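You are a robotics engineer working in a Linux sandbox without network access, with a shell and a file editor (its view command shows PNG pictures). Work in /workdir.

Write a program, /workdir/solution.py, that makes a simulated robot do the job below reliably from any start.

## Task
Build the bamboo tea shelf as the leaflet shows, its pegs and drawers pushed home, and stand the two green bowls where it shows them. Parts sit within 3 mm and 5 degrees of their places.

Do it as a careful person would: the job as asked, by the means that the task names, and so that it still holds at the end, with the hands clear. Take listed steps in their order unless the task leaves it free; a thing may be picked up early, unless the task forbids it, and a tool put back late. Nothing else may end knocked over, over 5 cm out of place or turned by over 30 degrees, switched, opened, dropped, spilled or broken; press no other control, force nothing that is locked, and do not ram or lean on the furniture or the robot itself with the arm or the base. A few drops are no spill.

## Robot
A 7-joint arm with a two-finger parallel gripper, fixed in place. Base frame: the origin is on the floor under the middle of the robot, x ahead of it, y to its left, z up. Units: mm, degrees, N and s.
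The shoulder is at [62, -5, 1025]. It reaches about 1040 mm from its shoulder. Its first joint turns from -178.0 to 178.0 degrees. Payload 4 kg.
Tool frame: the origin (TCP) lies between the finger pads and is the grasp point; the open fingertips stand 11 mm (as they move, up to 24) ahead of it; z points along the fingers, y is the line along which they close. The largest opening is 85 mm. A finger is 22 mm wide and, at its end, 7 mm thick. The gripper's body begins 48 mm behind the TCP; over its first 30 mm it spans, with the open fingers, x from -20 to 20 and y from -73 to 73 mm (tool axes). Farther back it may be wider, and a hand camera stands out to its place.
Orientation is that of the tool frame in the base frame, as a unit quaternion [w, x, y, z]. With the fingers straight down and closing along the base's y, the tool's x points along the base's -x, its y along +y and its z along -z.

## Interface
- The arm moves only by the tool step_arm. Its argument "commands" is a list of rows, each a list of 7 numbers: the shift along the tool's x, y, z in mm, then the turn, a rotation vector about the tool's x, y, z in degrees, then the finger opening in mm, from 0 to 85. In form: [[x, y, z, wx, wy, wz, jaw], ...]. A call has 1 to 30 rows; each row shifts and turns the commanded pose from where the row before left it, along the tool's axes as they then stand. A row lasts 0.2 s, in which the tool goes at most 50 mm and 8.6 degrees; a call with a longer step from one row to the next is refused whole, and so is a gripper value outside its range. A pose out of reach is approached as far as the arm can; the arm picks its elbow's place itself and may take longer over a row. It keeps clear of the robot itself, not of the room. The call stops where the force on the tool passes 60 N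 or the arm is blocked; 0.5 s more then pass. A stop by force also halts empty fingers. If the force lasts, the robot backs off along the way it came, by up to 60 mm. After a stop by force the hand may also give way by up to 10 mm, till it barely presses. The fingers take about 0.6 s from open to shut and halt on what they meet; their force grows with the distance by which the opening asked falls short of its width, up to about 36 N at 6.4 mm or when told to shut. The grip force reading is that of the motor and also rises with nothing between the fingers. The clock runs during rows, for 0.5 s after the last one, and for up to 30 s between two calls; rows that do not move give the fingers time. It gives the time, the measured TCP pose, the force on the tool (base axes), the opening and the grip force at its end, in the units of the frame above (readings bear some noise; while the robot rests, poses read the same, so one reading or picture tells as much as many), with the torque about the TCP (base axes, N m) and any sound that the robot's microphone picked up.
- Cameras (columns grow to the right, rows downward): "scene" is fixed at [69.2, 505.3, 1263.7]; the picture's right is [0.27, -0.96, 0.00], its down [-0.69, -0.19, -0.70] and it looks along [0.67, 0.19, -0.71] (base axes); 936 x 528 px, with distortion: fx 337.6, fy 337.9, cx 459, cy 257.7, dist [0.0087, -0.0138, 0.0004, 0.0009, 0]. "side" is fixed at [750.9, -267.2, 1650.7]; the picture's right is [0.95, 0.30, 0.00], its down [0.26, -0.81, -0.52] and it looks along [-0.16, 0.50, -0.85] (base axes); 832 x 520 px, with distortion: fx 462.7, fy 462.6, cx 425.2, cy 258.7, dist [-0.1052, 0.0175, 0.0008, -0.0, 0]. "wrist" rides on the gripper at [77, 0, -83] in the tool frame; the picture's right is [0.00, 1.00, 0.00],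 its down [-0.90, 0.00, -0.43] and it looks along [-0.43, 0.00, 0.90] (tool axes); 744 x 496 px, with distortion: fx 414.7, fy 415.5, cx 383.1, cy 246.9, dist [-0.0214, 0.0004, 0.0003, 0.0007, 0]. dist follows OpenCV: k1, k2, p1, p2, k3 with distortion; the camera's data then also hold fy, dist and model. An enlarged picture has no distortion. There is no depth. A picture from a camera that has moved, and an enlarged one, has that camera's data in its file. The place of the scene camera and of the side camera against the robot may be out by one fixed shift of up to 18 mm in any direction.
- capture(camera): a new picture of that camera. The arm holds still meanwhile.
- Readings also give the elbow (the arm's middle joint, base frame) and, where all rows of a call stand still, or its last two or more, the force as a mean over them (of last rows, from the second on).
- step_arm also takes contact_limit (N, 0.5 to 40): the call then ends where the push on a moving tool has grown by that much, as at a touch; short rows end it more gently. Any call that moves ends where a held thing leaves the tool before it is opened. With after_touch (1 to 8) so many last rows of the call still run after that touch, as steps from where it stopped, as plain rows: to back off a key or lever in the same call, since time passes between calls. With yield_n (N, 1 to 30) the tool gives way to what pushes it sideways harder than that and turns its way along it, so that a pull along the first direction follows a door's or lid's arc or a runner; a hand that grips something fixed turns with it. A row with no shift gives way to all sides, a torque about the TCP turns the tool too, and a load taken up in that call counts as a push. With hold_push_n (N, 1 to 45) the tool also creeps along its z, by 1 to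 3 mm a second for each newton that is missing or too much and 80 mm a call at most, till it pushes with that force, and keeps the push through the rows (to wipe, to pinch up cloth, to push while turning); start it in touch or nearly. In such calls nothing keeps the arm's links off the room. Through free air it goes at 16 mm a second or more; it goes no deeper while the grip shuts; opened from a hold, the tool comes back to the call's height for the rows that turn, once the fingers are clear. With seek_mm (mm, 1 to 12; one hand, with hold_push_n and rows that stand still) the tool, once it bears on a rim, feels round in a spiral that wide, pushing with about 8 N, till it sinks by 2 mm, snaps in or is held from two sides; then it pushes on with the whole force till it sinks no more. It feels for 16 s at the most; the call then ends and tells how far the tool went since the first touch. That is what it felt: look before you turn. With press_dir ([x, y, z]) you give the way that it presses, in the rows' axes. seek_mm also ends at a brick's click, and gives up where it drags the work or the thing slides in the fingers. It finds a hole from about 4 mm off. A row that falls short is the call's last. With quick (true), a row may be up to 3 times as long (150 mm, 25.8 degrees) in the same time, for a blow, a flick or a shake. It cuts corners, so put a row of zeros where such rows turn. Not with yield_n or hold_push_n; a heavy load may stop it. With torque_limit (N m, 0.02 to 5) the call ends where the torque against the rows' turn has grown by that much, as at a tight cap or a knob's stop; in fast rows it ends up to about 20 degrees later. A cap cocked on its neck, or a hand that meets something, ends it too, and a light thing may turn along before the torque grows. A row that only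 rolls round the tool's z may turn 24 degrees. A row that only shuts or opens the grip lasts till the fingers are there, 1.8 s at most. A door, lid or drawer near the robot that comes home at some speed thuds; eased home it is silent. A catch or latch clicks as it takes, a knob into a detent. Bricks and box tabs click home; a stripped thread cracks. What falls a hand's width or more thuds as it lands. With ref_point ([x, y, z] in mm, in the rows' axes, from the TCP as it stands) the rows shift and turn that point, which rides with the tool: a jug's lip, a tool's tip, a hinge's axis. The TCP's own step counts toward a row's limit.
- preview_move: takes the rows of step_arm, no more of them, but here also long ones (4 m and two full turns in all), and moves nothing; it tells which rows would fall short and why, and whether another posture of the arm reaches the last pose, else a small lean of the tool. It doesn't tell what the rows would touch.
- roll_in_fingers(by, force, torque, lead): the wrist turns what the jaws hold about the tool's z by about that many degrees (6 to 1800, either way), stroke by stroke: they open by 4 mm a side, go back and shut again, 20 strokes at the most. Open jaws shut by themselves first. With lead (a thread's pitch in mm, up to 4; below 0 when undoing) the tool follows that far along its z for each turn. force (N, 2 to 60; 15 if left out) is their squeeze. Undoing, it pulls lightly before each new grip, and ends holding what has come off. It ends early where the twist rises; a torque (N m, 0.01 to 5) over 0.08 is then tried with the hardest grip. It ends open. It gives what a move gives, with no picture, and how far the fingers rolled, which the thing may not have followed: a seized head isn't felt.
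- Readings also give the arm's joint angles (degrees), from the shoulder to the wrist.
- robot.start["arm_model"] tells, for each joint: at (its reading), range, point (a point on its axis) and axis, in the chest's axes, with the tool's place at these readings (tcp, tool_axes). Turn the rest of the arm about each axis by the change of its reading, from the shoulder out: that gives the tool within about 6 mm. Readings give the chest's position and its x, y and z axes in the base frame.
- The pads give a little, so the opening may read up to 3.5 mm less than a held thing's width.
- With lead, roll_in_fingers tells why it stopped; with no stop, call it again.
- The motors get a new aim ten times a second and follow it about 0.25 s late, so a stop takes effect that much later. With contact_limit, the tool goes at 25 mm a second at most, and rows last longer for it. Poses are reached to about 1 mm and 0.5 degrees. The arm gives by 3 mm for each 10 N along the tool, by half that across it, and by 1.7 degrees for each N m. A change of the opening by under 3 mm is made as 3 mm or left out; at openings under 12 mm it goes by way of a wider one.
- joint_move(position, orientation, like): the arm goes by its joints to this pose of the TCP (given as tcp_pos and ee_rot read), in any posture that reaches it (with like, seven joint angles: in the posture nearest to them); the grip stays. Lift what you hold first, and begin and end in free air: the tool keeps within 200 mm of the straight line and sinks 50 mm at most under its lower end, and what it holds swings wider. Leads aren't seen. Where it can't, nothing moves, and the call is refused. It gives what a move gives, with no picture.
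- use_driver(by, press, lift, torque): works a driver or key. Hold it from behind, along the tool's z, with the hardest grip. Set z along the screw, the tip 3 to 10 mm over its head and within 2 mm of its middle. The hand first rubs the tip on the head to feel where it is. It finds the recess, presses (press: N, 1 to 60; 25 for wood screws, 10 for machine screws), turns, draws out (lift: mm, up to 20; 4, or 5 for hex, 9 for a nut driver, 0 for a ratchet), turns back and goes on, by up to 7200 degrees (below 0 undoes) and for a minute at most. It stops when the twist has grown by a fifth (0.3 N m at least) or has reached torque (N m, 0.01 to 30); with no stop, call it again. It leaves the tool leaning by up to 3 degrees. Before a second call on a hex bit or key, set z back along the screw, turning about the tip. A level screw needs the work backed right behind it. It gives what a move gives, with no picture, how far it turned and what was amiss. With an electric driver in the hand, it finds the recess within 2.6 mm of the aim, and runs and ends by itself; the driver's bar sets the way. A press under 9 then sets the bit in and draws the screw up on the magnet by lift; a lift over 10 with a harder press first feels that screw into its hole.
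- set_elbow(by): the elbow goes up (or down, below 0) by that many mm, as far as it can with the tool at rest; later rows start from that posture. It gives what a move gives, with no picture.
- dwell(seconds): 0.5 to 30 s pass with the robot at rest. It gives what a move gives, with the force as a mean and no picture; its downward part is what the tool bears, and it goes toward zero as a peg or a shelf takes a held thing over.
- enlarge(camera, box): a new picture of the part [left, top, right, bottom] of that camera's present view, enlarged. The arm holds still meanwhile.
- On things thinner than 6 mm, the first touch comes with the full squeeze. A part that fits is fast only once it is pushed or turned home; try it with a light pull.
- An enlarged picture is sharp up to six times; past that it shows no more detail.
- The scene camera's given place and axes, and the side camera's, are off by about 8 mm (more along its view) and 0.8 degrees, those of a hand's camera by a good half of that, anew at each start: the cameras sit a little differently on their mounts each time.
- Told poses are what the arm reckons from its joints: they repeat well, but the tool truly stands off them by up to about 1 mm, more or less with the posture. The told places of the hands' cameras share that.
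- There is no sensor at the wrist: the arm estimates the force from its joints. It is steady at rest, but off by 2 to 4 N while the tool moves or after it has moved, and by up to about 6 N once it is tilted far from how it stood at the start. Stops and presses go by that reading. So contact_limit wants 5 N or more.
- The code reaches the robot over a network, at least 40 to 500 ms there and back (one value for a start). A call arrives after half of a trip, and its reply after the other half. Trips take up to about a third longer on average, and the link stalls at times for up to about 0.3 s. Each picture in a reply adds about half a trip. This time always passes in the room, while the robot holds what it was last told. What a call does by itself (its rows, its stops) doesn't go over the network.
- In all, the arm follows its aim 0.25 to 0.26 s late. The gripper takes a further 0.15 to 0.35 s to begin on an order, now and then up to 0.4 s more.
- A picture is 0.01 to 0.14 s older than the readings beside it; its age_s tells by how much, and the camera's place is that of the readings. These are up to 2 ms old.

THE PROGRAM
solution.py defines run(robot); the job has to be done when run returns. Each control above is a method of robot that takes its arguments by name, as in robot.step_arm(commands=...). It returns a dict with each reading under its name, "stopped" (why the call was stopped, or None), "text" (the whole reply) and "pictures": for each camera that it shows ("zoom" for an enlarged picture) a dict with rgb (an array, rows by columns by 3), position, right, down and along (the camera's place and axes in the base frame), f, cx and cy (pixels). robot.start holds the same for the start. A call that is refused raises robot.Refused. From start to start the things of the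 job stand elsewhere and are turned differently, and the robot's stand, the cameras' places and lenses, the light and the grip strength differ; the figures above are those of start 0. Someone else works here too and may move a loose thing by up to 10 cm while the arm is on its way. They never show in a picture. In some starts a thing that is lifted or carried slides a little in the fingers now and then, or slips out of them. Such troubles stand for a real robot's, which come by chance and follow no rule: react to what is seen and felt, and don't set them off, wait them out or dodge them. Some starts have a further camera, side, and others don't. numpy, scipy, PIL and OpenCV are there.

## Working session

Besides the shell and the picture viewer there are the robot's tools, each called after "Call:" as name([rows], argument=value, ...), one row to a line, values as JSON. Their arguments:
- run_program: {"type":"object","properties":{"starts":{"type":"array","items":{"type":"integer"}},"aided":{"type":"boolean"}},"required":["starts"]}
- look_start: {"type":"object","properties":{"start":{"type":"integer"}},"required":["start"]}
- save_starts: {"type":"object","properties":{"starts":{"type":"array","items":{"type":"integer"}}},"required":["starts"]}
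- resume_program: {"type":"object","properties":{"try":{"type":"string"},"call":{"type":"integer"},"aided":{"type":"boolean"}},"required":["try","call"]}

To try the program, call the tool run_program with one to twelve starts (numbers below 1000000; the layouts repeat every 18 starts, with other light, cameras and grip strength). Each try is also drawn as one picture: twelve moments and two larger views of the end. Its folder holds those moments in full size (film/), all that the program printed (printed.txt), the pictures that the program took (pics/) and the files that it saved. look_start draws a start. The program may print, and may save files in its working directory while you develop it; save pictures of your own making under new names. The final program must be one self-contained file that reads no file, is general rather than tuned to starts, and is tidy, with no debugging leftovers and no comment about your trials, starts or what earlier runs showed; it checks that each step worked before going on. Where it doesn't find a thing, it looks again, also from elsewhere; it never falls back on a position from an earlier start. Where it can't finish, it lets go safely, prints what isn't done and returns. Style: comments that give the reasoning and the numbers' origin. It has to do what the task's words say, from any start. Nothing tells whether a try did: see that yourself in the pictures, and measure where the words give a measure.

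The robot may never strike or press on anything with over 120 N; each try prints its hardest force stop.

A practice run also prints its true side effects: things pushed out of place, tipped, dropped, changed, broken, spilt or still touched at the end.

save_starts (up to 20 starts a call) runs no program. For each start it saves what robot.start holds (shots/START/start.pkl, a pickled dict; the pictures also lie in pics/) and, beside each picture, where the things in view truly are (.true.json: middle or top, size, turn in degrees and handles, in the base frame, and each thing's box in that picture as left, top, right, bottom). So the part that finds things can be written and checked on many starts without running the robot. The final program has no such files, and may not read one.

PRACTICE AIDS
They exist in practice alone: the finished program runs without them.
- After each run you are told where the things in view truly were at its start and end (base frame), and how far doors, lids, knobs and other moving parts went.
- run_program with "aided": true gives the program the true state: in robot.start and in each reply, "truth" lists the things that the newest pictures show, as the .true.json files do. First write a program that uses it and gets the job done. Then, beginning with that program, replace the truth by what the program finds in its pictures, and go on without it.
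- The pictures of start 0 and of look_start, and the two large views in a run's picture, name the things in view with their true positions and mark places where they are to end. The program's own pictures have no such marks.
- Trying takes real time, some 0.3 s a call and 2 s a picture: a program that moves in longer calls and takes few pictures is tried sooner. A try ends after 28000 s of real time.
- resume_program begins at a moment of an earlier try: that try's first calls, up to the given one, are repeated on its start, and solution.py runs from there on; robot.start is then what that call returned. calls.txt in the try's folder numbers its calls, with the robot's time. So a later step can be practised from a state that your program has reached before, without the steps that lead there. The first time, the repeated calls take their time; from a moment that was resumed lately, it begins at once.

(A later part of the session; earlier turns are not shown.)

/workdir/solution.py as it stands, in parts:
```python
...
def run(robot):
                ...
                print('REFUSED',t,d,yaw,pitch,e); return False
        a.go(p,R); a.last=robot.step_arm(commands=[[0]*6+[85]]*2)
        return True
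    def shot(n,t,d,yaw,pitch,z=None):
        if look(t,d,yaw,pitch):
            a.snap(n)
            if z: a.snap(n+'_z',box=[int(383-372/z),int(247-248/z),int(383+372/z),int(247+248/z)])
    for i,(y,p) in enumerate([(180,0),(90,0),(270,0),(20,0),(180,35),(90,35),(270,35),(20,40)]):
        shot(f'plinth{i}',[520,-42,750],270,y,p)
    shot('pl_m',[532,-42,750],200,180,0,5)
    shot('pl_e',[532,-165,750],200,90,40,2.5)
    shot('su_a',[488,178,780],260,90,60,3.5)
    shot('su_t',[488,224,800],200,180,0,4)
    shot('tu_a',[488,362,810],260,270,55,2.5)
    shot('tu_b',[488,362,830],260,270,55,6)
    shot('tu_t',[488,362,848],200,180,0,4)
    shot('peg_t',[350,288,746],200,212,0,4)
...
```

View /tmp/a.png

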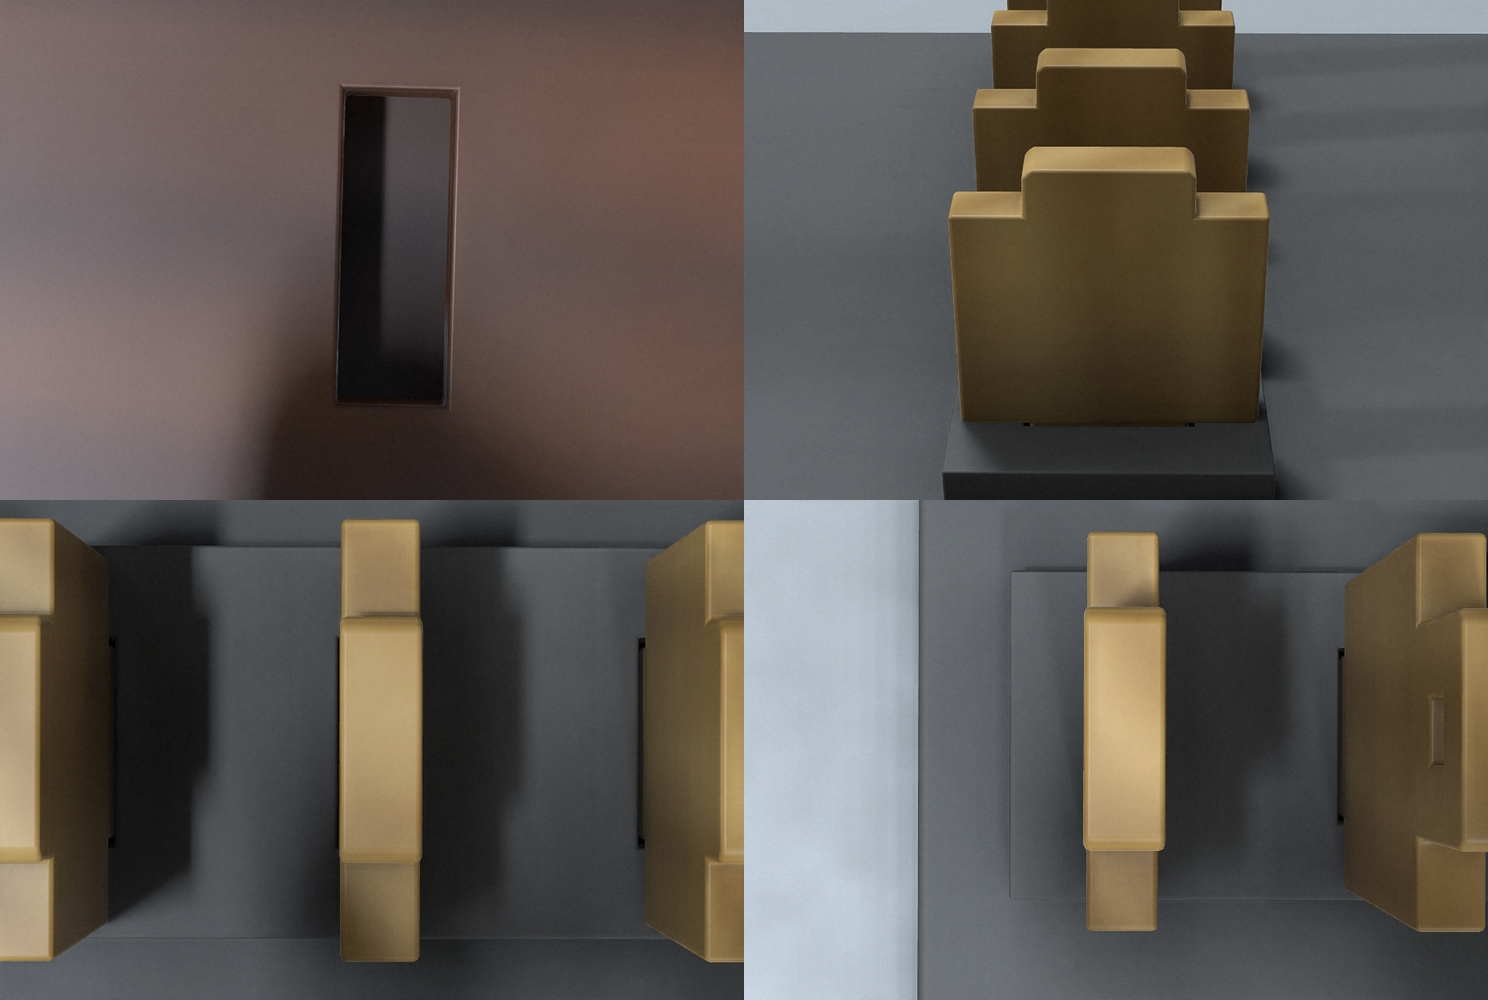

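```bash
mkdir -p /workdir/src; cd /workdir; cat > src/10_geometry.py <<'E'
import itertools

import cv2
import numpy as np
from scipy import ndimage
from scipy.spatial import ConvexHull, cKDTree
from scipy.spatial.transform import Rotation

# ------------------------------------------------------------------ poses
# A pose is a 4 x 4 matrix; lengths are mm, angles degrees.

EX, EY, EZ = np.eye(3)


def unit(v):
    v = np.asarray(v, float)
    return v / np.maximum(np.linalg.norm(v, axis=-1, keepdims=True), 1e-12)


def pose(rot=None, at=(0, 0, 0)):
    T = np.eye(4)
    if rot is not None:
        T[:3, :3] = rot
    T[:3, 3] = at
    return T


def shift(x=0.0, y=0.0, z=0.0):
    return pose(None, (x, y, z))


def turn(axis, degrees):
    return pose(Rotation.from_rotvec(unit(axis) * np.radians(degrees)).as_matrix())


def inv(T):
    return pose(T[:3, :3].T, -T[:3, :3].T @ T[:3, 3])


def apply(T, points):
    return np.asarray(points, float) @ T[:3, :3].T + T[:3, 3]


def rotvec(R):
    return np.degrees(Rotation.from_matrix(R[:3, :3]).as_rotvec())


def small_pose(d):
    """The pose of a shift d[:3] and a rotation vector d[3:]."""
    return pose(Rotation.from_rotvec(np.radians(d[3:])).as_matrix(), d[:3])


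def difference(A, B):
    """Shift and rotation vector that lead from pose A to pose B, in A's axes."""
    D = inv(A) @ B
    return np.r_[D[:3, 3], rotvec(D)]


def distance(A, B):
    d = difference(A, B)
    return np.linalg.norm(d[:3]), np.linalg.norm(d[3:])


def heading(v):
    return np.degrees(np.arctan2(v[1], v[0]))


def lean(T):
    """The angle between a pose's z axis and the vertical."""
    return np.degrees(np.arccos(np.clip(T[2, 2], -1, 1)))


def wrap(degrees):
    return (degrees + 180) % 360 - 180


# ------------------------------------------------------------------ shapes

def box(x0, x1, y0, y1, z0, z1):
    return np.array(list(itertools.product((x0, x1), (y0, y1), (z0, z1))), float)


def prism(outline, axis, lo, hi):
    """A convex outline, given in the two other axes, drawn out along an axis."""
    return np.vstack([np.insert(np.array(outline, float), axis, end, axis=1) for end in (lo, hi)])


def ring(radius, level, axis=2, centre=(0, 0), sides=32):
    a = np.arange(sides) * 2 * np.pi / sides
    flat = np.c_[np.cos(a), np.sin(a)] * radius + centre
    return np.insert(flat, axis, level, axis=1)


def slotted(x0, x1, y0, y1, z0, z1, slots, y_mid, width, length):
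    """A board with through slots across it at the x places `slots`, as boxes."""
    a, b = y_mid - length / 2, y_mid + length / 2
    cuts = [x0] + [x + s * width / 2 for x in slots for s in (-1, 1)] + [x1]
    return [box(x0, x1, y0, a, z0, z1), box(x0, x1, b, y1, z0, z1)] + [
        box(lo, hi, a, b, z0, z1) for lo, hi in zip(cuts[::2], cuts[1::2])]


class Shape:
    """A rigid thing as a union of convex pieces, each with a colour.

    It knows the points along its visible edges (for fitting it to pictures),
    which sight lines it blocks and how near a point is to it.
    """

    def __init__(self, pieces, spacing=2.0, circles=()):
        self.colours = [c for c, _ in pieces]
        self.pieces = [np.asarray(v, float) for _, v in pieces]
        self.corners = np.vstack(self.pieces)
        self.lo, self.hi = self.corners.min(0), self.corners.max(0)
        self.middle = (self.lo + self.hi) / 2
        self.radius = np.linalg.norm(self.corners - self.middle, axis=1).max()
        hulls = [ConvexHull(v) for v in self.pieces]
        self.planes = [np.unique(np.round(h.equations, 6), axis=0) for h in hulls]
        if spacing:
            self._sample_edges(hulls, spacing, circles)

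    def _sample_edges(self, hulls, spacing, circles):
        rows = []
        for hull in hulls:
            for i, simplex in enumerate(hull.simplices):
                for k, j in enumerate(hull.neighbors[i]):
                    n1, n2 = hull.equations[i, :3], hull.equations[j, :3]
                    if j < i or n1 @ n2 > 0.9999:
                        continue
                    a, b = hull.points[np.delete(simplex, k)]
                    count = max(1, int(np.linalg.norm(b - a) / spacing))
                    for t in (np.arange(count) + 0.5) / count:
                        rows.append(np.r_[a + t * (b - a), unit(b - a), n1, n2])
        rows = np.array(rows)
        # Seams between pieces are no edges: round a true edge the solid fills
        # clearly less, or clearly more, than half a circle.
        a = (np.arange(24) + 0.5) * np.pi / 12
        u, v = rows[:, 6:9], np.cross(rows[:, 3:6], rows[:, 6:9])
        probes = rows[:, None, :3] + 0.2 * (np.cos(a)[:, None] * u[:, None] + np.sin(a)[:, None] * v[:, None])
        filled = (self.gap(probes.reshape(-1, 3)) < 0).reshape(len(rows), -1).mean(1)
        # The facets of a round piece show only where they form its outline.
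        facet = (np.sum(rows[:, 6:9] * rows[:, 9:12], 1) > 0.9) & (filled < 0.55)
        keep = facet | (filled < 0.42) | ((filled > 0.58) & (filled < 0.95))
        rows, facet, hollow = rows[keep], facet[keep], filled[keep] > 0.58
        for circle in circles:
            along = unit(np.roll(circle, -1, 0) - np.roll(circle, 1, 0))
            rows = np.vstack([rows, np.c_[circle, along, np.zeros((len(circle), 6))]])
            facet, hollow = (np.r_[flag, np.zeros(len(circle), bool)] for flag in (facet, hollow))
        self.points, self.along = rows[:, :3], rows[:, 3:6]
        self.normal_a, self.normal_b = rows[:, 6:9], rows[:, 9:12]
        self.facet, self.hollow = facet, hollow

    def gap(self, points):
        """How far points lie outside (below 0: inside); near corners it errs low."""
        return np.min([(points @ p[:, :3].T + p[:, 3]).max(1) for p in self.planes], axis=0)

    def blocks(self, points, eye, grow=-0.05):
        """Which of the lines from points to the eye pass through the shape."""
        rays = eye - points
        t = np.clip(np.sum((self.middle - points) * rays, 1) / np.sum(rays * rays, 1), 0, 1)
        near = np.linalg.norm(points + t[:, None] * rays - self.middle, axis=1) < self.radius + 2 * max(grow, 0)
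        hit = np.zeros(len(points), bool)
        if not near.any():
            return hit
        points, rays = points[near], rays[near]
        for p in self.planes:
            height, rate = points @ p[:, :3].T + p[:, 3] - grow, rays @ p[:, :3].T
            rate = np.where(np.abs(rate) < 1e-9, 1e-9, rate)
            cross = -height / rate
            enter = np.where(rate < 0, cross, 0).max(1).clip(0)
            leave = np.where(rate > 0, cross, 1).min(1)
            hit[near] |= enter < leave
        return hit

E
cat > src/20_kit.py <<'E'
# ------------------------------------------------------------------ the kit
# Sizes are measured on the parts; places are taken from the leaflet's drawings.
# Each part's frame is the shelf's as it is built: x to the right seen from the
# front, y to the back, z up, with the origin on the face that the part rests on.

BAMBOO, WALNUT, GREEN, BRASS, GREY = range(5)

SLOT_W, SLOT_L = 11.0, 31.0
LOW_X = (-114.0, 0.0, 114.0)      # the short uprights along the plinth
TALL_X = (-90.0, 28.0)            # the tall uprights along the long board
ROW_Y = 12.0                      # the row of slots, behind the plinth's middle


def tenon(z_root, z_end):
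    """A 30 x 10 mm tenon, its two narrow sides chamfered at the end."""
    z_bevel = z_end - np.sign(z_end - z_root) * 1.5
    return prism([(-15, z_root), (15, z_root), (15, z_bevel), (13.5, z_end), (-13.5, z_end), (-15, z_bevel)], 0, -5, 5)


def coloured(colour, pieces):
    return [(colour, piece) for piece in pieces]


def knob(radius_a, y_a, radius_b, y_b):
    return np.vstack([ring(r, y, 1, (0, 22.5), 16) for r, y in ((radius_a, y_a), (radius_b, y_b))])


SHAPES = {
    "plinth": Shape(coloured(WALNUT, slotted(-138, 138, -45, 45, 0, 20, LOW_X, ROW_Y, SLOT_W, SLOT_L)
                             + [box(-138, 138, 40, 45, 20, 30)]), 3.0),
    "short upright": Shape(coloured(BAMBOO, [box(-5, 5, -28, 28, 0, 44), tenon(0, -9), tenon(44, 53)])),
    "tall upright": Shape(coloured(BAMBOO, [
        box(-5, 5, -28, 28, 0, 66), tenon(0, -9), box(-5, 5, -15, 15, 66, 76),
        box(-5, 5, -15, -4.5, 76, 86), box(-5, 5, 4.5, 15, 76, 86), tenon(86, 100)])),
    "long board": Shape(coloured(BAMBOO, slotted(-130, 130, -28, 28, 0, 10, sorted(LOW_X + TALL_X), 0, SLOT_W, SLOT_L)), 3.0),
    "short board": Shape(coloured(BAMBOO, slotted(-88, 88, -28, 28, 0, 10, (-59, 59), 0, SLOT_W, SLOT_L)), 3.0),
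    "peg": Shape(coloured(WALNUT, [
        box(-15, 0, -8, 8, 0, 17),
        prism([(0, -4), (26, -4), (32, -2.5), (32, 2.5), (26, 4), (0, 4)], 2, 0, 8)]), 1.0),
    "drawer": Shape([(WALNUT, box(-51.5, 51.5, -28, -23, 3, 43))] + coloured(BAMBOO, [
        box(-51.5, 51.5, -28, 28, 0, 3), box(-51.5, 51.5, 24.5, 28, 3, 42),
        box(-51.5, -48, -23, 24.5, 3, 42), box(48, 51.5, -23, 24.5, 3, 42)]) + coloured(BRASS, [
        knob(4, -28, 4, -33), knob(4, -33, 7, -36), knob(7, -36, 7, -45)])),
    "bowl": Shape(coloured(GREEN, [np.vstack([ring(15.5, 0), ring(15.5, 4)]), np.vstack([ring(15.5, 4), ring(25, 32)])]),
                  circles=[ring(22.5, 32, sides=48)]),
}


# ------------------------------------------------------------------ the hand

CAMERA_IN_TOOL = pose(np.array([[0, 1, 0], [-0.903, 0, -0.429], [-0.429, 0, 0.903]]).T, (77, 0, -83))


def tip_reach(gap):
    """How far the fingertips stand ahead of the TCP: 11 mm open, 24 mm nearly shut,
    on the arc of the fingers' 57 mm links."""
    return np.sqrt(57.15 ** 2 - (gap / 2 - 5.4) ** 2) - 33.0


def finger_pieces(gap):
    g, tip = gap / 2, tip_reach(gap)
    one = [box(-11, 11, g, g + 7, tip - 38, tip),
           prism([(g + 7, tip - 3), (g + 12, tip - 7), (g + 17, tip - 34), (g + 30, tip - 46), (g + 30, tip - 58),
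                  (g + 1, tip - 52), (g + 1, tip - 38)], 0, -11, 11),
           prism([(g + 2, tip - 46), (g + 8, tip - 39), (g + 32, tip - 49), (g + 34, tip - 60),
                  (42 + 0.7 * g, -100), (8, -100)], 0, -20, 20)]
    return one + [piece * (1, -1, 1) for piece in one]


def finger_shape(gap):
    return Shape(coloured(GREY, finger_pieces(gap)), 0)

E
cat > src/30_vision.py <<'E'
# ------------------------------------------------------------------ pictures

class Lens:
    """The correction of a camera's told place and axes, shared by its pictures."""

    def __init__(self):
        self.fix = np.eye(4)


class View:
    """One picture with its camera. A hand camera's view also knows the tool's pose and the fingers."""

    def __init__(self, picture, lens, tool=None, gap=None):
        self.rgb = np.ascontiguousarray(picture["rgb"][:, :, :3])
        self.height, self.width = self.rgb.shape[:2]
        self.f = np.array([picture["f"], picture.get("fy", picture["f"])], float)
        self.centre = np.array([picture["cx"], picture["cy"]], float)
        self.dist = np.array(picture.get("dist", np.zeros(5)), float)
        axes = np.array([picture["right"], picture["down"], picture["along"]], float).T
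        self.told = pose(Rotation.from_matrix(axes).as_matrix(), picture["position"])
        self.lens, self.tool = lens, tool
        self.fingers = None if gap is None else finger_shape(gap)
        self.smooth = cv2.GaussianBlur(self.rgb.astype(np.float32), (0, 0), 0.7)

    @property
    def pose(self):
        return self.told @ self.lens.fix

    def pixels(self, local):
        """Pixels of points given in the camera's axes."""
        x, y = (local[..., :2] / np.maximum(local[..., 2:], 1.0)).clip(-2, 2).T
        k1, k2, p1, p2, k3 = self.dist
        r2 = x * x + y * y
        k = 1 + r2 * (k1 + r2 * (k2 + r2 * k3))
        bent = np.array([x * k + 2 * p1 * x * y + p2 * (r2 + 2 * x * x), y * k + p1 * (r2 + 2 * y * y) + 2 * p2 * x * y])
        return bent.T * self.f + self.centre

    def project(self, points):
        return self.pixels(apply(inv(self.pose), points))

    def inside(self, pixels, margin=0):
        return ((pixels >= margin) & (pixels <= np.array([self.width, self.height]) - 1 - margin)).all(-1)

    def rays(self, pixels):
        K = np.array([[self.f[0], 0, self.centre[0]], [0, self.f[1], self.centre[1]], [0, 0, 1]])
        flat = cv2.undistortPoints(np.asarray(pixels, float).reshape(-1, 1, 2), K, self.dist).reshape(-1, 2)
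        return np.c_[flat, np.ones(len(flat))] @ self.pose[:3, :3].T

    def on_level(self, pixels, z):
        rays, eye = self.rays(pixels), self.pose[:3, 3]
        return eye + rays * ((z - eye[2]) / np.minimum(rays[:, 2], -1e-3))[:, None]

    def sample(self, image, pixels):
        shape = pixels.shape[:-1]
        grid = pixels.reshape(shape[0], -1, 2).astype(np.float32)
        out = cv2.remap(image, grid, None, cv2.INTER_LINEAR, borderMode=cv2.BORDER_REPLICATE)
        return out.reshape(shape + image.shape[2:])


class Edges:
    """The edge points of a shape that one view should show, and the picture's edges near them."""

    def __init__(self, view, shape, T, others, reach):
        self.view, self.shape = view, shape
        eye_world = view.pose[:3, 3]
        eye = apply(inv(T), eye_world)
        sight = eye - shape.points
        outline = np.sum(sight * shape.normal_a, 1) * np.sum(sight * shape.normal_b, 1) < 0
        local = apply(inv(view.pose) @ T, shape.points)
        keep = (outline | ~shape.facet) & (local[:, 2] > 20) & view.inside(view.pixels(local), 3)
        index = np.flatnonzero(keep)
        index = index[~shape.blocks(shape.points[index], eye)]
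        for other, place, grow in others + ([(view.fingers, view.tool, 1.5)] if view.fingers else []):
            back = inv(place)
            index = index[~other.blocks(apply(back @ T, shape.points[index]), apply(back, eye_world), grow)]
        self.points, self.count = shape.points[index], len(index)
        if not self.count:
            return
        self.outline, self.hollow = outline[index], shape.hollow[index]
        self.at = view.project(apply(T, self.points))
        step = view.project(apply(T, self.points + 0.5 * shape.along[index])) - self.at
        self.scale = view.f[0] / local[index, 2]
        self.tangent = unit(step)
        self.normal = self.tangent[:, ::-1] * (1, -1)
        # An edge seen end on has no direction, and two that nearly coincide blur into one.
        self.weight = np.where(self.hollow, 0.3, 1.0) * (np.linalg.norm(step, axis=1) > 0.1 * self.scale)
        i, j = cKDTree(self.at).query_pairs(3 + 1.5 * self.scale.mean(), output_type="ndarray").T
        apart = np.abs(np.sum((self.at[i] - self.at[j]) * self.normal[i], 1))
        twin = (apart < 3) & (np.abs(np.sum(self.normal[i] * self.normal[j], 1)) > 0.95) & (
            np.linalg.norm(np.cross(self.points[i] - self.points[j], shape.along[index[i]]), axis=1) > 1.0)
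        crowded = np.zeros(self.count, bool)
        crowded[i[twin]] = crowded[j[twin]] = True
        self.weight *= np.where(crowded, np.where(self.outline, 0.4, 0.1), 1.0)
        self._search(reach)

    def _search(self, reach):
        """Find the colour steps across each edge point: offsets (px) and strengths (0 to 1)."""
        offsets = np.arange(-reach - 1.5, reach + 1.51, 0.5)
        beside = np.array([-1.5, 0, 1.5])
        grid = (self.at[:, None, None] + offsets[None, :, None, None] * self.normal[:, None, None]
                + beside[None, None, :, None] * self.tangent[:, None, None])
        profile = self.view.sample(self.view.smooth, grid).mean(2)
        change = profile[:, 2:] - profile[:, :-2]
        # Shadows and gloss change the brightness alone, so a change of hue counts for more.
        grey = change.mean(2, keepdims=True)
        slope = np.sqrt(grey[..., 0] ** 2 + 4 * np.mean((change - grey) ** 2, 2))
        left, mid, right = slope[:, :-2], slope[:, 1:-1], slope[:, 2:]
        peak = (mid > left) & (mid >= right)
        place = offsets[2:-2] + 0.25 * (left - right) / np.minimum(left - 2 * mid + right, -1e-6)
        level = mid / (0.03 * profile.mean(2)[:, 2:-2] + 1.5)
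        strength = np.where(peak, level ** 2 / (1 + level ** 2), 0)
        strength *= np.sqrt(mid / np.maximum(mid.max(1, keepdims=True), 1e-6))
        best = np.argsort(-strength, 1)[:, :5]
        self.found = np.take_along_axis(place, best, 1)
        self.strength = np.take_along_axis(strength, best, 1)

    def offset(self, T, fix=None):
        """How far across its edge each point has moved with the shape at T."""
        camera = self.view.pose if fix is None else self.view.told @ fix
        return np.sum((self.view.pixels(apply(inv(camera) @ T, self.points)) - self.at) * self.normal, 1)

    def pull(self, offset, sigma):
        """Each point's way to the picture's edges within about sigma, and its trust in that."""
        miss = self.found - offset[:, None]
        like = self.strength * np.exp(-0.5 * (miss / sigma) ** 2)
        total = like.sum(1)
        return (like * miss).sum(1) / np.maximum(total, 1e-9), self.weight * total / (total + 0.15)


def slopes(function, size, step=0.01):
    base = function(np.zeros(size))
    return base, np.array([(function(step * e) - base) / step for e in np.eye(size)]).T


def fit(shape, start, views, spread, others=(), reach=6.0, lens=None):
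    """Move a shape till its edges lie on the pictures' edges.

    spread: how far it may be from `start` (three shifts, three turns; its own axes).
    reach: how far (mm) the edges are looked for at first.
    lens: if given, that camera's mounting is fitted too.
    Returns the pose, the share of its edges that was found, and their number.
    """
    T, others = start.copy(), list(others)
    prior = 1 / np.r_[spread, ([6] * 3 + [1] * 3) if lens else []] ** 2
    size, sets = len(prior), []
    while True:
        sets = []
        for view in views:
            scale = view.f[0] / max(60, np.linalg.norm(apply(T, shape.middle) - view.pose[:3, 3]))
            pixels = max(2.5, reach * scale)
            edges = Edges(view, shape, T, others, pixels)
            if edges.count >= 8:
                def moved(d, e=edges):
                    return e.offset(T @ small_pose(d[:6]), lens.fix @ small_pose(d[6:]) if lens else None)
                sets.append((edges, pixels, slopes(moved, size)[1]))
        if not sets:
            return T, 0.0, 0
        sofar = np.r_[difference(start, T), difference(np.eye(4), lens.fix) if lens else []]
        d = np.zeros(size)
        for narrow in (0.6, 0.6, 0.45, 0.45, 0.3, 0.3):
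            A, b = np.diag(prior), -prior * (sofar + d)
            for edges, pixels, J in sets:
                sigma = max(0.8, narrow * pixels)
                way, trust = edges.pull(J @ d, sigma)
                # Points along one edge share their errors: about eight count as one.
                w = trust / (8 * (0.5 * sigma) ** 2)
                A, b = A + J.T @ (J * w[:, None]), b + J.T @ (w * way)
            d += np.linalg.solve(A, b)
        T = T @ small_pose(d[:6])
        if lens:
            lens.fix = lens.fix @ small_pose(d[6:])
        if reach < 0.7:
            break
        reach *= 0.55
    found = total = 0.0
    for edges, pixels, J in sets:
        close = np.abs(edges.found - (J @ d)[:, None]) < np.maximum(1.0, 0.5 * edges.scale)[:, None]
        found += np.sum(edges.weight * (close * edges.strength > 0.3).any(1))
        total += edges.weight.sum()
    return T, found / max(total, 1e-6), int(total)

E
cat > dev/lib.py <<'E'
import glob,pickle,sys
for f in sorted(glob.glob('/workdir/src/*.py')): exec(compile(open(f).read(),f,'exec'),globals())
def q2T(q,p): return pose(Rotation.from_quat([q[1],q[2],q[3],q[0]]).as_matrix(),p)
def loadv(path,lens,gap=85):
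    pic,tr,p,q=pickle.load(open(path+'.pkl','rb'))
    return View(pic,lens,q2T(q,p),gap)
def overlay(view,items,scale=1,others=(),res=False):
    im=cv2.resize(view.rgb,None,fx=scale,fy=scale,interpolation=cv2.INTER_CUBIC)
    for k,(sh,T) in enumerate(items):
        e=Edges(view,sh,T,list(others)+[(s,t,0.0) for j,(s,t) in enumerate(items) if j!=k],4)
        if not e.count: continue
        for a,w in zip(e.at,e.weight):
            c=((a+0.5)*scale-0.5)*16
            cv2.circle(im,(int(c[0]),int(c[1])),14,(255,0,0) if w>0.5 else (0,120,255),-1,cv2.LINE_AA,4)
    return im
def save(path,ims,cols=2):
    h=max(i.shape[0] for i in ims);w=max(i.shape[1] for i in ims)
    M=np.zeros((h*((len(ims)+cols-1)//cols),w*cols,3),np.uint8)
    for k,i in enumerate(ims): M[k//cols*h:k//cols*h+i.shape[0],k%cols*w:k%cols*w+i.shape[1]]=i
    cv2.imwrite(path,M[:,:,::-1])
def edge_report(views,shape,T,others=(),reach=1.5):
    """least squares shift of every straight model edge, in mm"""
    acc={}
    for v in views:
        sc=v.f[0]/np.linalg.norm(apply(T,shape.middle)-v.pose[:3,3])
        e=Edges(v,shape,T,list(others),max(3,reach*sc))
        if not e.count: continue
        way=e.found[np.arange(e.count),np.argmax(e.strength*np.exp(-0.5*(e.found/(max(2,0.7*reach*sc)))**2),1)]
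        J=np.array([e.offset(T@shift(*(0.01*a)))/0.01 for a in np.eye(3)]).T
        idx=cKDTree(shape.points).query(e.points)[1]
        for k,i in enumerate(idx):
            ax=np.argmax(np.abs(shape.along[i]))
            if abs(shape.along[i][ax])<0.999 or e.weight[k]<0.25 or e.strength[k].max()<0.3: continue
            key=(ax,)+tuple(np.round(np.delete(shape.points[i],ax),2))
            acc.setdefault(key,{}).setdefault(id(v),[]).append(np.r_[np.delete(J[k],ax),way[k]]/e.scale[k])
    for key in sorted(acc):
        rows=np.array([np.median(r,0) for r in acc[key].values() if len(r)>=3])
        if not len(rows): continue
        A=rows[:,:2];x=np.linalg.solve(A.T@A+0.03*np.eye(2),A.T@rows[:,2])
        n=[a for i,a in enumerate('xyz') if i!=key[0]]
        print(f"along {'xyz'[key[0]]}: {n[0]}={key[1]:7.2f}{x[0]:+.2f} {n[1]}={key[2]:7.2f}{x[1]:+.2f} views {len(rows)} rms {np.sqrt(np.mean((A@x-rows[:,2])**2)):.2f}")
np.set_printoptions(precision=2,suppress=True,linewidth=160)
E
cat > dev/m1.py <<'E'
exec(open('/workdir/dev/lib.py').read())
import time
D='/workdir/runs/005_start1/'
L=Lens()
vs=[loadv(D+f'plinth{i}',L) for i in range(8)]
T0=shift(520,-42,730)@turn(EZ,-91)
t=time.time()
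T,s,n=fit(SHAPES['plinth'],T0,vs,[10,10,10,1,1,3],reach=10,lens=L)
print(time.time()-t,T[:3,3],rotvec(T),s,n,difference(np.eye(4),L.fix))
for v in vs:
    T1,s,n=fit(SHAPES['plinth'],T,[v],[10,10,10,1,1,3],reach=2); print(difference(T,T1),round(s,2),n, difference(CAMERA_IN_TOOL,inv(v.tool)@v.told))
edge_report(vs+[loadv(D+'pl_m_z',L),loadv(D+'pl_e_z',L)],SHAPES['plinth'],T)
pickle.dump(L.fix,open('/tmp/fix5.pkl','wb'))
E
python3 dev/m1.py
```

```text
0.37140345573425293 [519.15 -42.12 730.18] [  0.32  -0.16 -91.01] 0.7214036485609453 3112 [-2.87  0.66 -0.81 -0.24  0.51 -0.51]
[-0.36  0.12  0.87  0.26  0.08  0.03] 0.83 320 [-0.1   0.44 -0.79 -0.14 -0.06 -0.02]
[0.02 0.06 0.44 0.24 0.5  0.01] 0.8 342 [ 0.52  0.17 -0.65 -0.13  0.05 -0.1 ]
[-0.12  0.25  0.3   0.5  -0.02  0.01] 0.83 342 [-0.32 -0.2  -0.64 -0.09 -0.07 -0.05]
[0.12 0.14 0.4  0.51 0.62 0.02] 0.89 298 [ 0.56 -0.29 -0.73  0.01  0.04 -0.12]
[ 0.2  -0.43 -0.16 -0.05 -0.06 -0.03] 0.74 520 [-0.07  0.74 -0.27 -0.15 -0.01 -0.02]
[ 1.45  0.34  0.84  0.63  0.08 -0.02] 0.89 319 [-0.03  0.39 -0.5  -0.12  0.14  0.04]
[-1.17  0.44  0.24  1.24 -0.52  0.02] 0.76 357 [-0.75  0.64 -0.52  0.05  0.04 -0.09]
[ 0.54  0.04 -0.67 -0.53  0.02  0.08] 0.57 563 [ 0.37 -0.07 -0.49 -0.11  0.07  0.  ]
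along x: y= -45.00+0.96 z=   0.00+0.48 views 1 rms 0.03
along x: y= -45.00-0.02 z=  20.00+0.07 views 9 rms 0.28
along x: y=  -3.50-1.26 z=   0.00-0.65 views 3 rms 1.34
along x: y=  -3.50-1.54 z=  20.00-0.23 views 4 rms 0.38
along x: y=  27.50-0.21 z=   0.00+1.16 views 7 rms 0.30
along x: y=  27.50-1.85 z=  20.00-0.68 views 4 rms 0.29
along x: y=  40.00+0.32 z=  20.00-1.34 views 4 rms 0.49
along x: y=  40.00-1.08 z=  30.00-0.97 views 4 rms 0.10
along x: y=  45.00-0.77 z=   0.00+0.36 views 1 rms 0.03
along x: y=  45.00+0.00 z=  30.00-0.47 views 9 rms 0.33
along y: x=-138.00-0.73 z=  20.00-1.30 views 7 rms 0.27
along y: x=-119.50-1.95 z=   0.00-3.16 views 5 rms 1.20
along y: x=-119.50-0.26 z=  20.00+0.80 views 7 rms 0.69
along y: x=-108.50+0.44 z=   0.00+0.08 views 1 rms 0.01
along y: x=-108.50-1.14 z=  20.00-0.88 views 8 rms 0.22
along y: x=  -5.50-0.39 z=   0.00-4.11 views 6 rms 0.37
along y: x=  -5.50+0.05 z=  20.00-0.72 views 4 rms 0.09
along y: x=   5.50+0.51 z=   0.00+0.94 views 6 rms 0.45
along y: x=   5.50+0.04 z=  20.00-0.93 views 4 rms 0.15
along y: x= 108.50-0.40 z=   0.00+0.07 views 1 rms 0.01
along y: x= 108.50+1.03 z=  20.00-0.36 views 9 rms 0.26
along y: x= 119.50-3.53 z=   0.00+4.19 views 5 rms 0.85
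along y: x= 119.50+1.07 z=  20.00-0.60 views 9 rms 0.26
along y: x= 138.00+0.02 z=   0.00-0.01 views 1 rms 0.00
along y: x= 138.00-0.07 z=  20.00-0.10 views 8 rms 0.27
along z: x=-138.00+0.19 y= -45.00+0.33 views 1 rms 0.01
along z: x=-138.00-0.65 y=  40.00-0.86 views 5 rms 0.11
along z: x=-138.00-0.29 y=  45.00-0.60 views 2 rms 0.03
along z: x=-119.50+0.50 y=  -3.50-0.35 views 1 rms 0.02
along z: x=-119.50-0.58 y=  27.50-0.56 views 1 rms 0.02
along z: x=-108.50+0.08 y=  27.50-0.12 views 1 rms 0.00
along z: x=  -5.50-1.07 y=  27.50-0.40 views 1 rms 0.03
along z: x= 108.50-0.36 y=  27.50-0.78 views 1 rms 0.03
along z: x= 119.50-0.22 y=  -3.50-0.17 views 1 rms 0.01
along z: x= 138.00-0.67 y= -45.00-0.98 views 2 rms 0.07
along z: x= 138.00+0.14 y=  40.00-0.82 views 6 rms 0.11
along z: x= 138.00+0.83 y=  45.00-0.80 views 2 rms 0.07
```

```bash
cd /workdir; sed -i 's/LOW_X = (-114.0, 0.0, 114.0) /LOW_X = (-115.0, 0.0, 115.0) /; s/ROW_Y = 12.0 /ROW_Y = 10.5 /; s/box(-138, 138, 40, 45, 20, 30)/box(-138, 138, 39, 45, 20, 30)/' src/20_kit.py; cat > dev/m2.py <<'E'
exec(open('/workdir/dev/lib.py').read())
import os
D='/workdir/runs/005_start1/'
L=Lens()
A=[];b=[]
for f in sorted(glob.glob(D+'*.pkl')):
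    v=loadv(f[:-4],L)
    d=(inv(v.tool)@v.told)[:3,3]
    A.append(np.c_[np.eye(3),v.tool[:3,:3].T]);b.append(d)
    if '_z' not in f: print(os.path.basename(f),d, v.tool[:3,:3]@(d-[77,0,-83.6]))
A=np.vstack(A);b=np.concatenate(b);x=np.linalg.lstsq(A,b,rcond=None)[0];print(x,np.std(A@x-b))
E
python3 dev/m2.py; python3 dev/m1.py | head -34
```

```text
bowl_a.pkl [ 76.57   0.4  -83.62] [0.01 0.53 0.25]
bowl_t.pkl [ 76.71  -0.56 -83.76] [-0.42  0.49  0.02]
dr_a.pkl [ 76.42  -0.02 -83.55] [-0.57  0.02  0.15]
dr_b.pkl [ 76.86  -0.42 -83.77] [-0.42 -0.04  0.22]
dr_c.pkl [ 77.3   -0.08 -83.72] [-0.32 -0.08 -0.05]
dr_d.pkl [ 76.59  -0.52 -83.88] [-0.57  0.16  0.4 ]
dr_t.pkl [ 76.7    0.18 -83.9 ] [-0.4  -0.17  0.14]
lb_m.pkl [ 76.7    0.28 -83.89] [-0.31  0.38  0.14]
lb_t.pkl [ 76.85   0.68 -83.78] [-0.69  0.17  0.09]
peg_a.pkl [ 76.24  -0.32 -83.47] [-0.78 -0.12  0.27]
peg_b.pkl [ 76.64  -0.35 -83.82] [-0.31 -0.29  0.35]
peg_t.pkl [ 76.75  -0.5  -83.77] [-0.52  0.27  0.04]
pl_e.pkl [ 76.69   0.43 -83.56] [-0.43  0.31  0.05]
pl_m.pkl [ 76.83   0.   -83.54] [-0.13  0.   -0.13]
plinth0.pkl [ 76.94  -0.1  -83.91] [-0.19  0.1   0.25]
plinth1.pkl [ 77.12   0.52 -83.66] [-0.52 -0.09  0.1 ]
plinth2.pkl [ 77.45  -0.32 -83.5 ] [-0.32  0.45  0.1 ]
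plinth3.pkl [ 77.58   0.56 -83.54] [-0.71  0.34  0.19]
plinth4.pkl [ 76.45  -0.07 -83.56] [-0.55  0.07  0.06]
plinth5.pkl [ 76.86  -0.03 -83.62] [0.03 0.13 0.05]
plinth6.pkl [ 76.64  -0.75 -83.74] [-0.75 -0.33  0.2 ]
plinth7.pkl [ 77.27   0.37 -83.42] [-0.33  0.27 -0.25]
sb_a.pkl [ 76.56   0.73 -83.51] [-0.76  0.37  0.14]
sb_t.pkl [ 76.92   0.47 -83.3 ] [-0.46 -0.1  -0.31]
su_a.pkl [ 76.87   0.1  -83.55] [-0.1   0.14  0.04]
su_t.pkl [ 76.76  -0.2  -83.83] [-0.32  0.2   0.1 ]
tu_t.pkl [ 76.73  -0.2  -83.8 ] [-0.33  0.2   0.07]
[ 76.92  -0.02 -83.21  -0.44   0.14   0.44] 0.17622153463082008
0.3858318328857422 [519.06 -42.03 729.73] [  0.06   0.01 -91.06] 0.8824753609016751 3108 [-2.85  0.97 -0.62 -0.18  0.51 -0.44]
[-0.22 -0.14  0.35 -0.53  0.11  0.01] 0.93 330 [-0.1   0.44 -0.79 -0.14 -0.06 -0.02]
[ 0.13 -0.11  0.16 -0.24  0.5  -0.  ] 0.92 344 [ 0.52  0.17 -0.65 -0.13  0.05 -0.1 ]
[-0.04  0.05 -0.15 -0.24  0.08 -0.01] 0.95 353 [-0.32 -0.2  -0.64 -0.09 -0.07 -0.05]
[ 0.07 -0.11 -0.06 -0.23  0.49  0.02] 0.93 296 [ 0.56 -0.29 -0.73  0.01  0.04 -0.12]
[ 0.24 -0.55 -0.24 -0.11 -0.06  0.03] 0.77 519 [-0.07  0.74 -0.27 -0.15 -0.01 -0.02]
[ 0.56  0.14  0.32  0.12 -0.03 -0.04] 0.96 329 [-0.03  0.39 -0.5  -0.12  0.14  0.04]
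[ 0.02  0.22 -0.4   0.32 -0.25  0.03] 0.91 381 [-0.75  0.64 -0.52  0.05  0.04 -0.09]
[ 0.51  0.69 -0.7  -0.13  0.18  0.2 ] 0.81 564 [ 0.37 -0.07 -0.49 -0.11  0.07  0.  ]
along x: y= -45.00+1.17 z=   0.00+0.59 views 1 rms 0.04
along x: y= -45.00+0.01 z=  20.00+0.22 views 9 rms 0.25
along x: y=  -5.00-0.95 z=   0.00+0.04 views 6 rms 0.31
along x: y=  -5.00-0.28 z=  20.00+0.21 views 4 rms 0.17
along x: y=  26.00+0.86 z=   0.00+0.29 views 7 rms 0.29
along x: y=  26.00-0.44 z=  20.00-0.09 views 5 rms 0.13
along x: y=  39.00+0.13 z=  20.00+0.16 views 4 rms 0.25
along x: y=  39.00-0.27 z=  30.00-0.35 views 5 rms 0.20
along x: y=  45.00+0.41 z=   0.00-0.18 views 1 rms 0.01
along x: y=  45.00-0.07 z=  30.00+0.16 views 9 rms 0.31
along y: x=-138.00-0.59 z=  20.00-0.87 views 7 rms 0.24
along y: x=-120.50-0.66 z=   0.00+0.39 views 4 rms 0.24
along y: x=-120.50-0.34 z=  20.00-0.54 views 7 rms 0.23
along y: x=-109.50+1.66 z=   0.00+0.31 views 1 rms 0.05
along y: x=-109.50+0.02 z=  20.00-0.34 views 8 rms 0.19
along y: x=  -5.50-0.30 z=   0.00-3.60 views 6 rms 0.36
along y: x=  -5.50+0.17 z=  20.00-0.19 views 4 rms 0.09
along y: x=   5.50+0.58 z=   0.00+0.91 views 6 rms 0.42
along y: x=   5.50+0.14 z=  20.00-0.43 views 4 rms 0.15
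along y: x= 109.50+1.28 z=   0.00-0.23 views 1 rms 0.04
along y: x= 109.50+0.05 z=  20.00+0.02 views 9 rms 0.24
along y: x= 120.50-1.26 z=   0.00+0.99 views 2 rms 0.45
along y: x= 120.50+0.11 z=  20.00-0.23 views 9 rms 0.25
along y: x= 138.00-0.19 z=   0.00+0.12 views 1 rms 0.01
along y: x= 138.00-0.05 z=  20.00+0.17 views 8 rms 0.25
```

```bash
cd /workdir; sed -i 's/(77, 0, -83))/(77, 0, -83.3))/' src/20_kit.py; cat > dev/m3.py <<'E'
exec(open('/workdir/dev/lib.py').read())
D='/workdir/runs/005_start1/'
L=Lens(); L.fix=pickle.load(open('/tmp/fix5.pkl','rb'))
S=SHAPES
ims=[]
def do(name,T0,names,spread=[5,5,2,1,1,3],rep=True,show=(),reach=6):
    vs=[loadv(D+n,L) for n in names]
    T,s,n=fit(S[name],T0,vs,spread,reach=reach)
    print('==',name,T[:3,3],rotvec(T),round(s,2),n)
    if rep: edge_report(vs,S[name],T)
    for i in show: ims.append(overlay(vs[i],[(S[name],T)]))
    return T
which=sys.argv[1:]
if 'b' in which:
    do('long board',shift(448,-254,746)@turn(EZ,4),['lb_t','lb_t_z','lb_m','lb_m_z','sb_a','sb_t'],[5,5,.3,.1,.1,3])
    do('short board',shift(409,-345,746)@turn(EZ,4),['sb_t','sb_t_z','sb_a_z','sb_a','lb_t'],[5,5,.3,.1,.1,3])
if 'u' in which:
    do('short upright',shift(488,178,748)@turn(EZ,90),['su_a_z','su_t_z','su_t'],[5,5,.3,.1,.1,3],show=[0])
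    do('tall upright',shift(488,316,748)@turn(EZ,90),['tu_t','tu_t_z','su_t'],[5,5,.3,.1,.1,3])
if 'p' in which:
    do('peg',shift(350,288,738)@turn(EZ,122)@shift(-8.5),['peg_t_z','peg_a_z','peg_b_z'],show=[0,2])
if 'd' in which:
    do('drawer',shift(390,-481,738)@turn(EZ,92)@shift(0,8.5),['dr_t_z','dr_a_z','dr_b_z','dr_c_z','dr_d_z'],show=[0,2,4])
if 'w' in which:
    do('bowl',shift(683,143,730),['bowl_t_z','bowl_a_z'],show=[0,1])
if ims: save('/tmp/a.png',ims)
E
python3 dev/m3.py b u | grep -v "views 1" | grep -v "z=   0.00"
```

```text
== long board [ 446.59 -254.47  746.85] [-0.24  0.07  4.51] 0.81 1941
along x: y= -28.00+0.08 z=  10.00+0.31 views 5 rms 0.10
along x: y= -15.50-0.09 z=  10.00+0.57 views 3 rms 0.21
along x: y=  15.50-0.13 z=  10.00+0.41 views 3 rms 0.08
along x: y=  28.00-0.16 z=  10.00+0.30 views 6 rms 0.09
along y: x=-130.00-0.59 z=  10.00-1.14 views 5 rms 0.54
along y: x=-120.50-0.65 z=  10.00-1.00 views 5 rms 0.49
along y: x=-109.50-1.09 z=  10.00-2.11 views 5 rms 0.55
along y: x= -95.50-0.98 z=  10.00-2.32 views 5 rms 0.49
along y: x= -84.50-1.12 z=  10.00-2.88 views 5 rms 0.49
along y: x=  -5.50-0.09 z=  10.00-2.73 views 3 rms 0.24
along y: x=   5.50-0.65 z=  10.00-1.12 views 2 rms 0.24
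along y: x=  22.50+2.14 z=  10.00-2.17 views 3 rms 0.19
along y: x=  33.50+0.77 z=  10.00+0.34 views 4 rms 0.26
along y: x= 109.50+0.48 z=  10.00-1.13 views 4 rms 0.16
along y: x= 120.50+0.44 z=  10.00-1.21 views 4 rms 0.24
along y: x= 130.00+0.42 z=  10.00-1.49 views 5 rms 0.34
along z: x=   5.50+0.31 y=  15.50+0.66 views 2 rms 0.08
along z: x=  33.50+0.07 y=  15.50-1.73 views 2 rms 0.12
== short board [ 407.54 -345.56  747.54] [-0.14  0.02  4.56] 0.81 1290
along x: y= -28.00+0.13 z=  10.00-0.27 views 5 rms 0.11
along x: y= -15.50+0.19 z=  10.00-0.19 views 3 rms 0.00
along x: y=  15.50-0.18 z=  10.00-0.13 views 3 rms 0.15
along x: y=  28.00-0.25 z=  10.00+0.05 views 5 rms 0.05
along y: x= -88.00+1.82 z=  10.00+2.56 views 5 rms 0.31
along y: x= -64.50-0.11 z=  10.00+0.43 views 5 rms 0.50
along y: x= -53.50-0.35 z=  10.00-0.12 views 5 rms 0.56
along y: x=  53.50+1.47 z=  10.00-1.59 views 4 rms 0.27
along y: x=  64.50+1.43 z=  10.00-1.77 views 4 rms 0.24
along y: x=  88.00+1.15 z=  10.00-3.14 views 5 rms 0.18
along z: x= -88.00+0.45 y= -28.00+0.22 views 2 rms 0.09
along z: x=  64.50+0.54 y=  15.50-0.15 views 2 rms 0.08
along z: x=  88.00-0.59 y= -28.00+0.28 views 2 rms 0.05
== short upright [487.77 177.57 747.86] [-0.2   0.13 90.36] 0.92 432
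along x: y= -28.00+0.02 z=  44.00-0.38 views 2 rms 0.14
along x: y= -15.00+0.45 z=  51.50+0.37 views 2 rms 0.31
along x: y=  15.00-0.20 z=  51.50+0.45 views 2 rms 0.18
along x: y=  28.00-0.24 z=  44.00+0.40 views 2 rms 0.11
along y: x=  -5.00+0.27 z=  44.00-0.09 views 2 rms 0.01
along y: x=  -5.00+0.40 z=  53.00-0.15 views 2 rms 0.01
along y: x=   5.00+0.01 z=  -9.00-0.00 views 2 rms 0.23
along y: x=   5.00+0.06 z=  44.00-0.11 views 3 rms 0.06
along y: x=   5.00+0.09 z=  53.00-0.15 views 3 rms 0.08
along z: x=   5.00-0.04 y= -28.00+0.06 views 2 rms 0.09
along z: x=   5.00+0.10 y= -15.00-0.28 views 2 rms 0.17
along z: x=   5.00-0.16 y=  15.00-0.49 views 2 rms 0.06
along z: x=   5.00-0.19 y=  28.00-0.29 views 2 rms 0.01
== tall upright [487.82 315.67 748.48] [ 0.1   0.02 90.06] 0.67 530
along x: y= -28.00-0.38 z=  66.00-0.50 views 3 rms 0.40
along x: y= -15.00+0.22 z=  98.50-0.24 views 2 rms 0.30
along x: y=  15.00-0.04 z=  98.50+0.23 views 2 rms 0.28
along x: y=  28.00+0.39 z=  66.00+0.42 views 3 rms 0.24
along y: x=  -5.00-0.32 z=  66.00+0.07 views 2 rms 0.11
along y: x=  -5.00+0.66 z= 100.00-0.49 views 2 rms 0.02
along y: x=   5.00+0.22 z=  -9.00-0.03 views 2 rms 0.20
along y: x=   5.00-0.36 z=  66.00+0.07 views 2 rms 0.12
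along y: x=   5.00-0.39 z=  76.00+0.08 views 2 rms 0.31
along y: x=   5.00+0.25 z= 100.00-0.69 views 3 rms 0.07
along z: x=   5.00+0.03 y= -28.00-0.04 views 2 rms 0.11
along z: x=   5.00+0.09 y= -15.00-0.25 views 2 rms 0.23
along z: x=   5.00-0.15 y=  15.00-0.53 views 2 rms 0.21
along z: x=   5.00-0.17 y=  28.00-0.30 views 2 rms 0.08
```

```bash
cd /workdir; python3 dev/m3.py p d w | grep -v "views 1" 
```

```text
== peg [355.34 280.66 737.66] [ -0.46  -0.93 122.57] 0.81 604
along x: y=  -8.00+1.02 z=   0.00-1.73 views 2 rms 0.11
along x: y=  -8.00-0.13 z=  17.00+0.13 views 3 rms 0.21
along x: y=  -4.00-0.03 z=   0.00+0.81 views 2 rms 0.04
along x: y=  -4.00+0.33 z=   8.00-0.37 views 3 rms 0.20
along x: y=   4.00-0.11 z=   8.00-0.04 views 3 rms 0.12
along x: y=   8.00-0.24 z=  17.00-0.03 views 3 rms 0.20
along y: x= -15.00+0.64 z=  17.00+0.41 views 3 rms 0.30
along y: x=   0.00-0.17 z=   0.00+0.98 views 3 rms 0.68
along y: x=   0.00-0.53 z=   8.00-0.55 views 2 rms 0.03
along y: x=   0.00+0.07 z=  17.00+0.43 views 3 rms 0.01
along y: x=  32.00+0.22 z=   8.00+0.22 views 3 rms 0.23
along z: x= -15.00+0.21 y=  -8.00+0.06 views 2 rms 0.00
along z: x=   0.00-0.36 y=   8.00-0.53 views 2 rms 0.01
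along z: x=  32.00-0.03 y=  -2.50+0.22 views 2 rms 0.01
== drawer [ 380.53 -481.21  736.9 ] [-0.99 -1.14 92.32] 0.7 2097
along x: y= -28.00+2.02 z=   0.00-1.35 views 2 rms 0.40
along x: y= -28.00+0.10 z=  43.00+0.44 views 5 rms 0.42
along x: y= -23.00+0.71 z=   3.00-0.13 views 2 rms 0.29
along x: y= -23.00-0.08 z=  43.00+0.06 views 5 rms 0.20
along x: y=  24.50+1.01 z=   3.00+0.12 views 4 rms 0.28
along x: y=  24.50-0.29 z=  42.00+0.12 views 5 rms 0.38
along x: y=  28.00+0.00 z=  42.00-0.09 views 5 rms 0.31
along y: x= -51.50+0.35 z=  42.00+0.01 views 5 rms 0.39
along y: x= -48.00-0.60 z=   3.00+1.82 views 2 rms 0.05
along y: x= -48.00+0.43 z=  42.00-0.23 views 5 rms 0.47
along y: x=  -7.00-0.54 z=  22.50+0.44 views 2 rms 0.53
along y: x=  -4.95+0.78 z=  27.45+1.87 views 2 rms 0.16
along y: x=   7.00+0.00 z=  22.50+0.32 views 2 rms 0.25
along y: x=  48.00-0.34 z=  42.00-0.37 views 5 rms 0.43
along y: x=  51.50-0.18 z=  42.00-0.70 views 5 rms 0.38
along z: x= -51.50+0.44 y= -28.00+0.22 views 2 rms 0.01
along z: x= -48.00+1.06 y= -23.00+0.63 views 3 rms 0.34
along z: x= -48.00+0.30 y=  24.50-0.57 views 4 rms 0.10
along z: x=  48.00+0.47 y= -23.00-0.85 views 2 rms 0.03
along z: x=  48.00-0.50 y=  24.50-0.06 views 2 rms 0.02
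along z: x=  51.50-0.21 y= -28.00+0.36 views 3 rms 0.16
along z: x=  51.50+0.06 y=  28.00+0.03 views 3 rms 0.24
== bowl [682.63 141.93 729.87] [ 0.01 -0.22  0.02] 0.98 264
```

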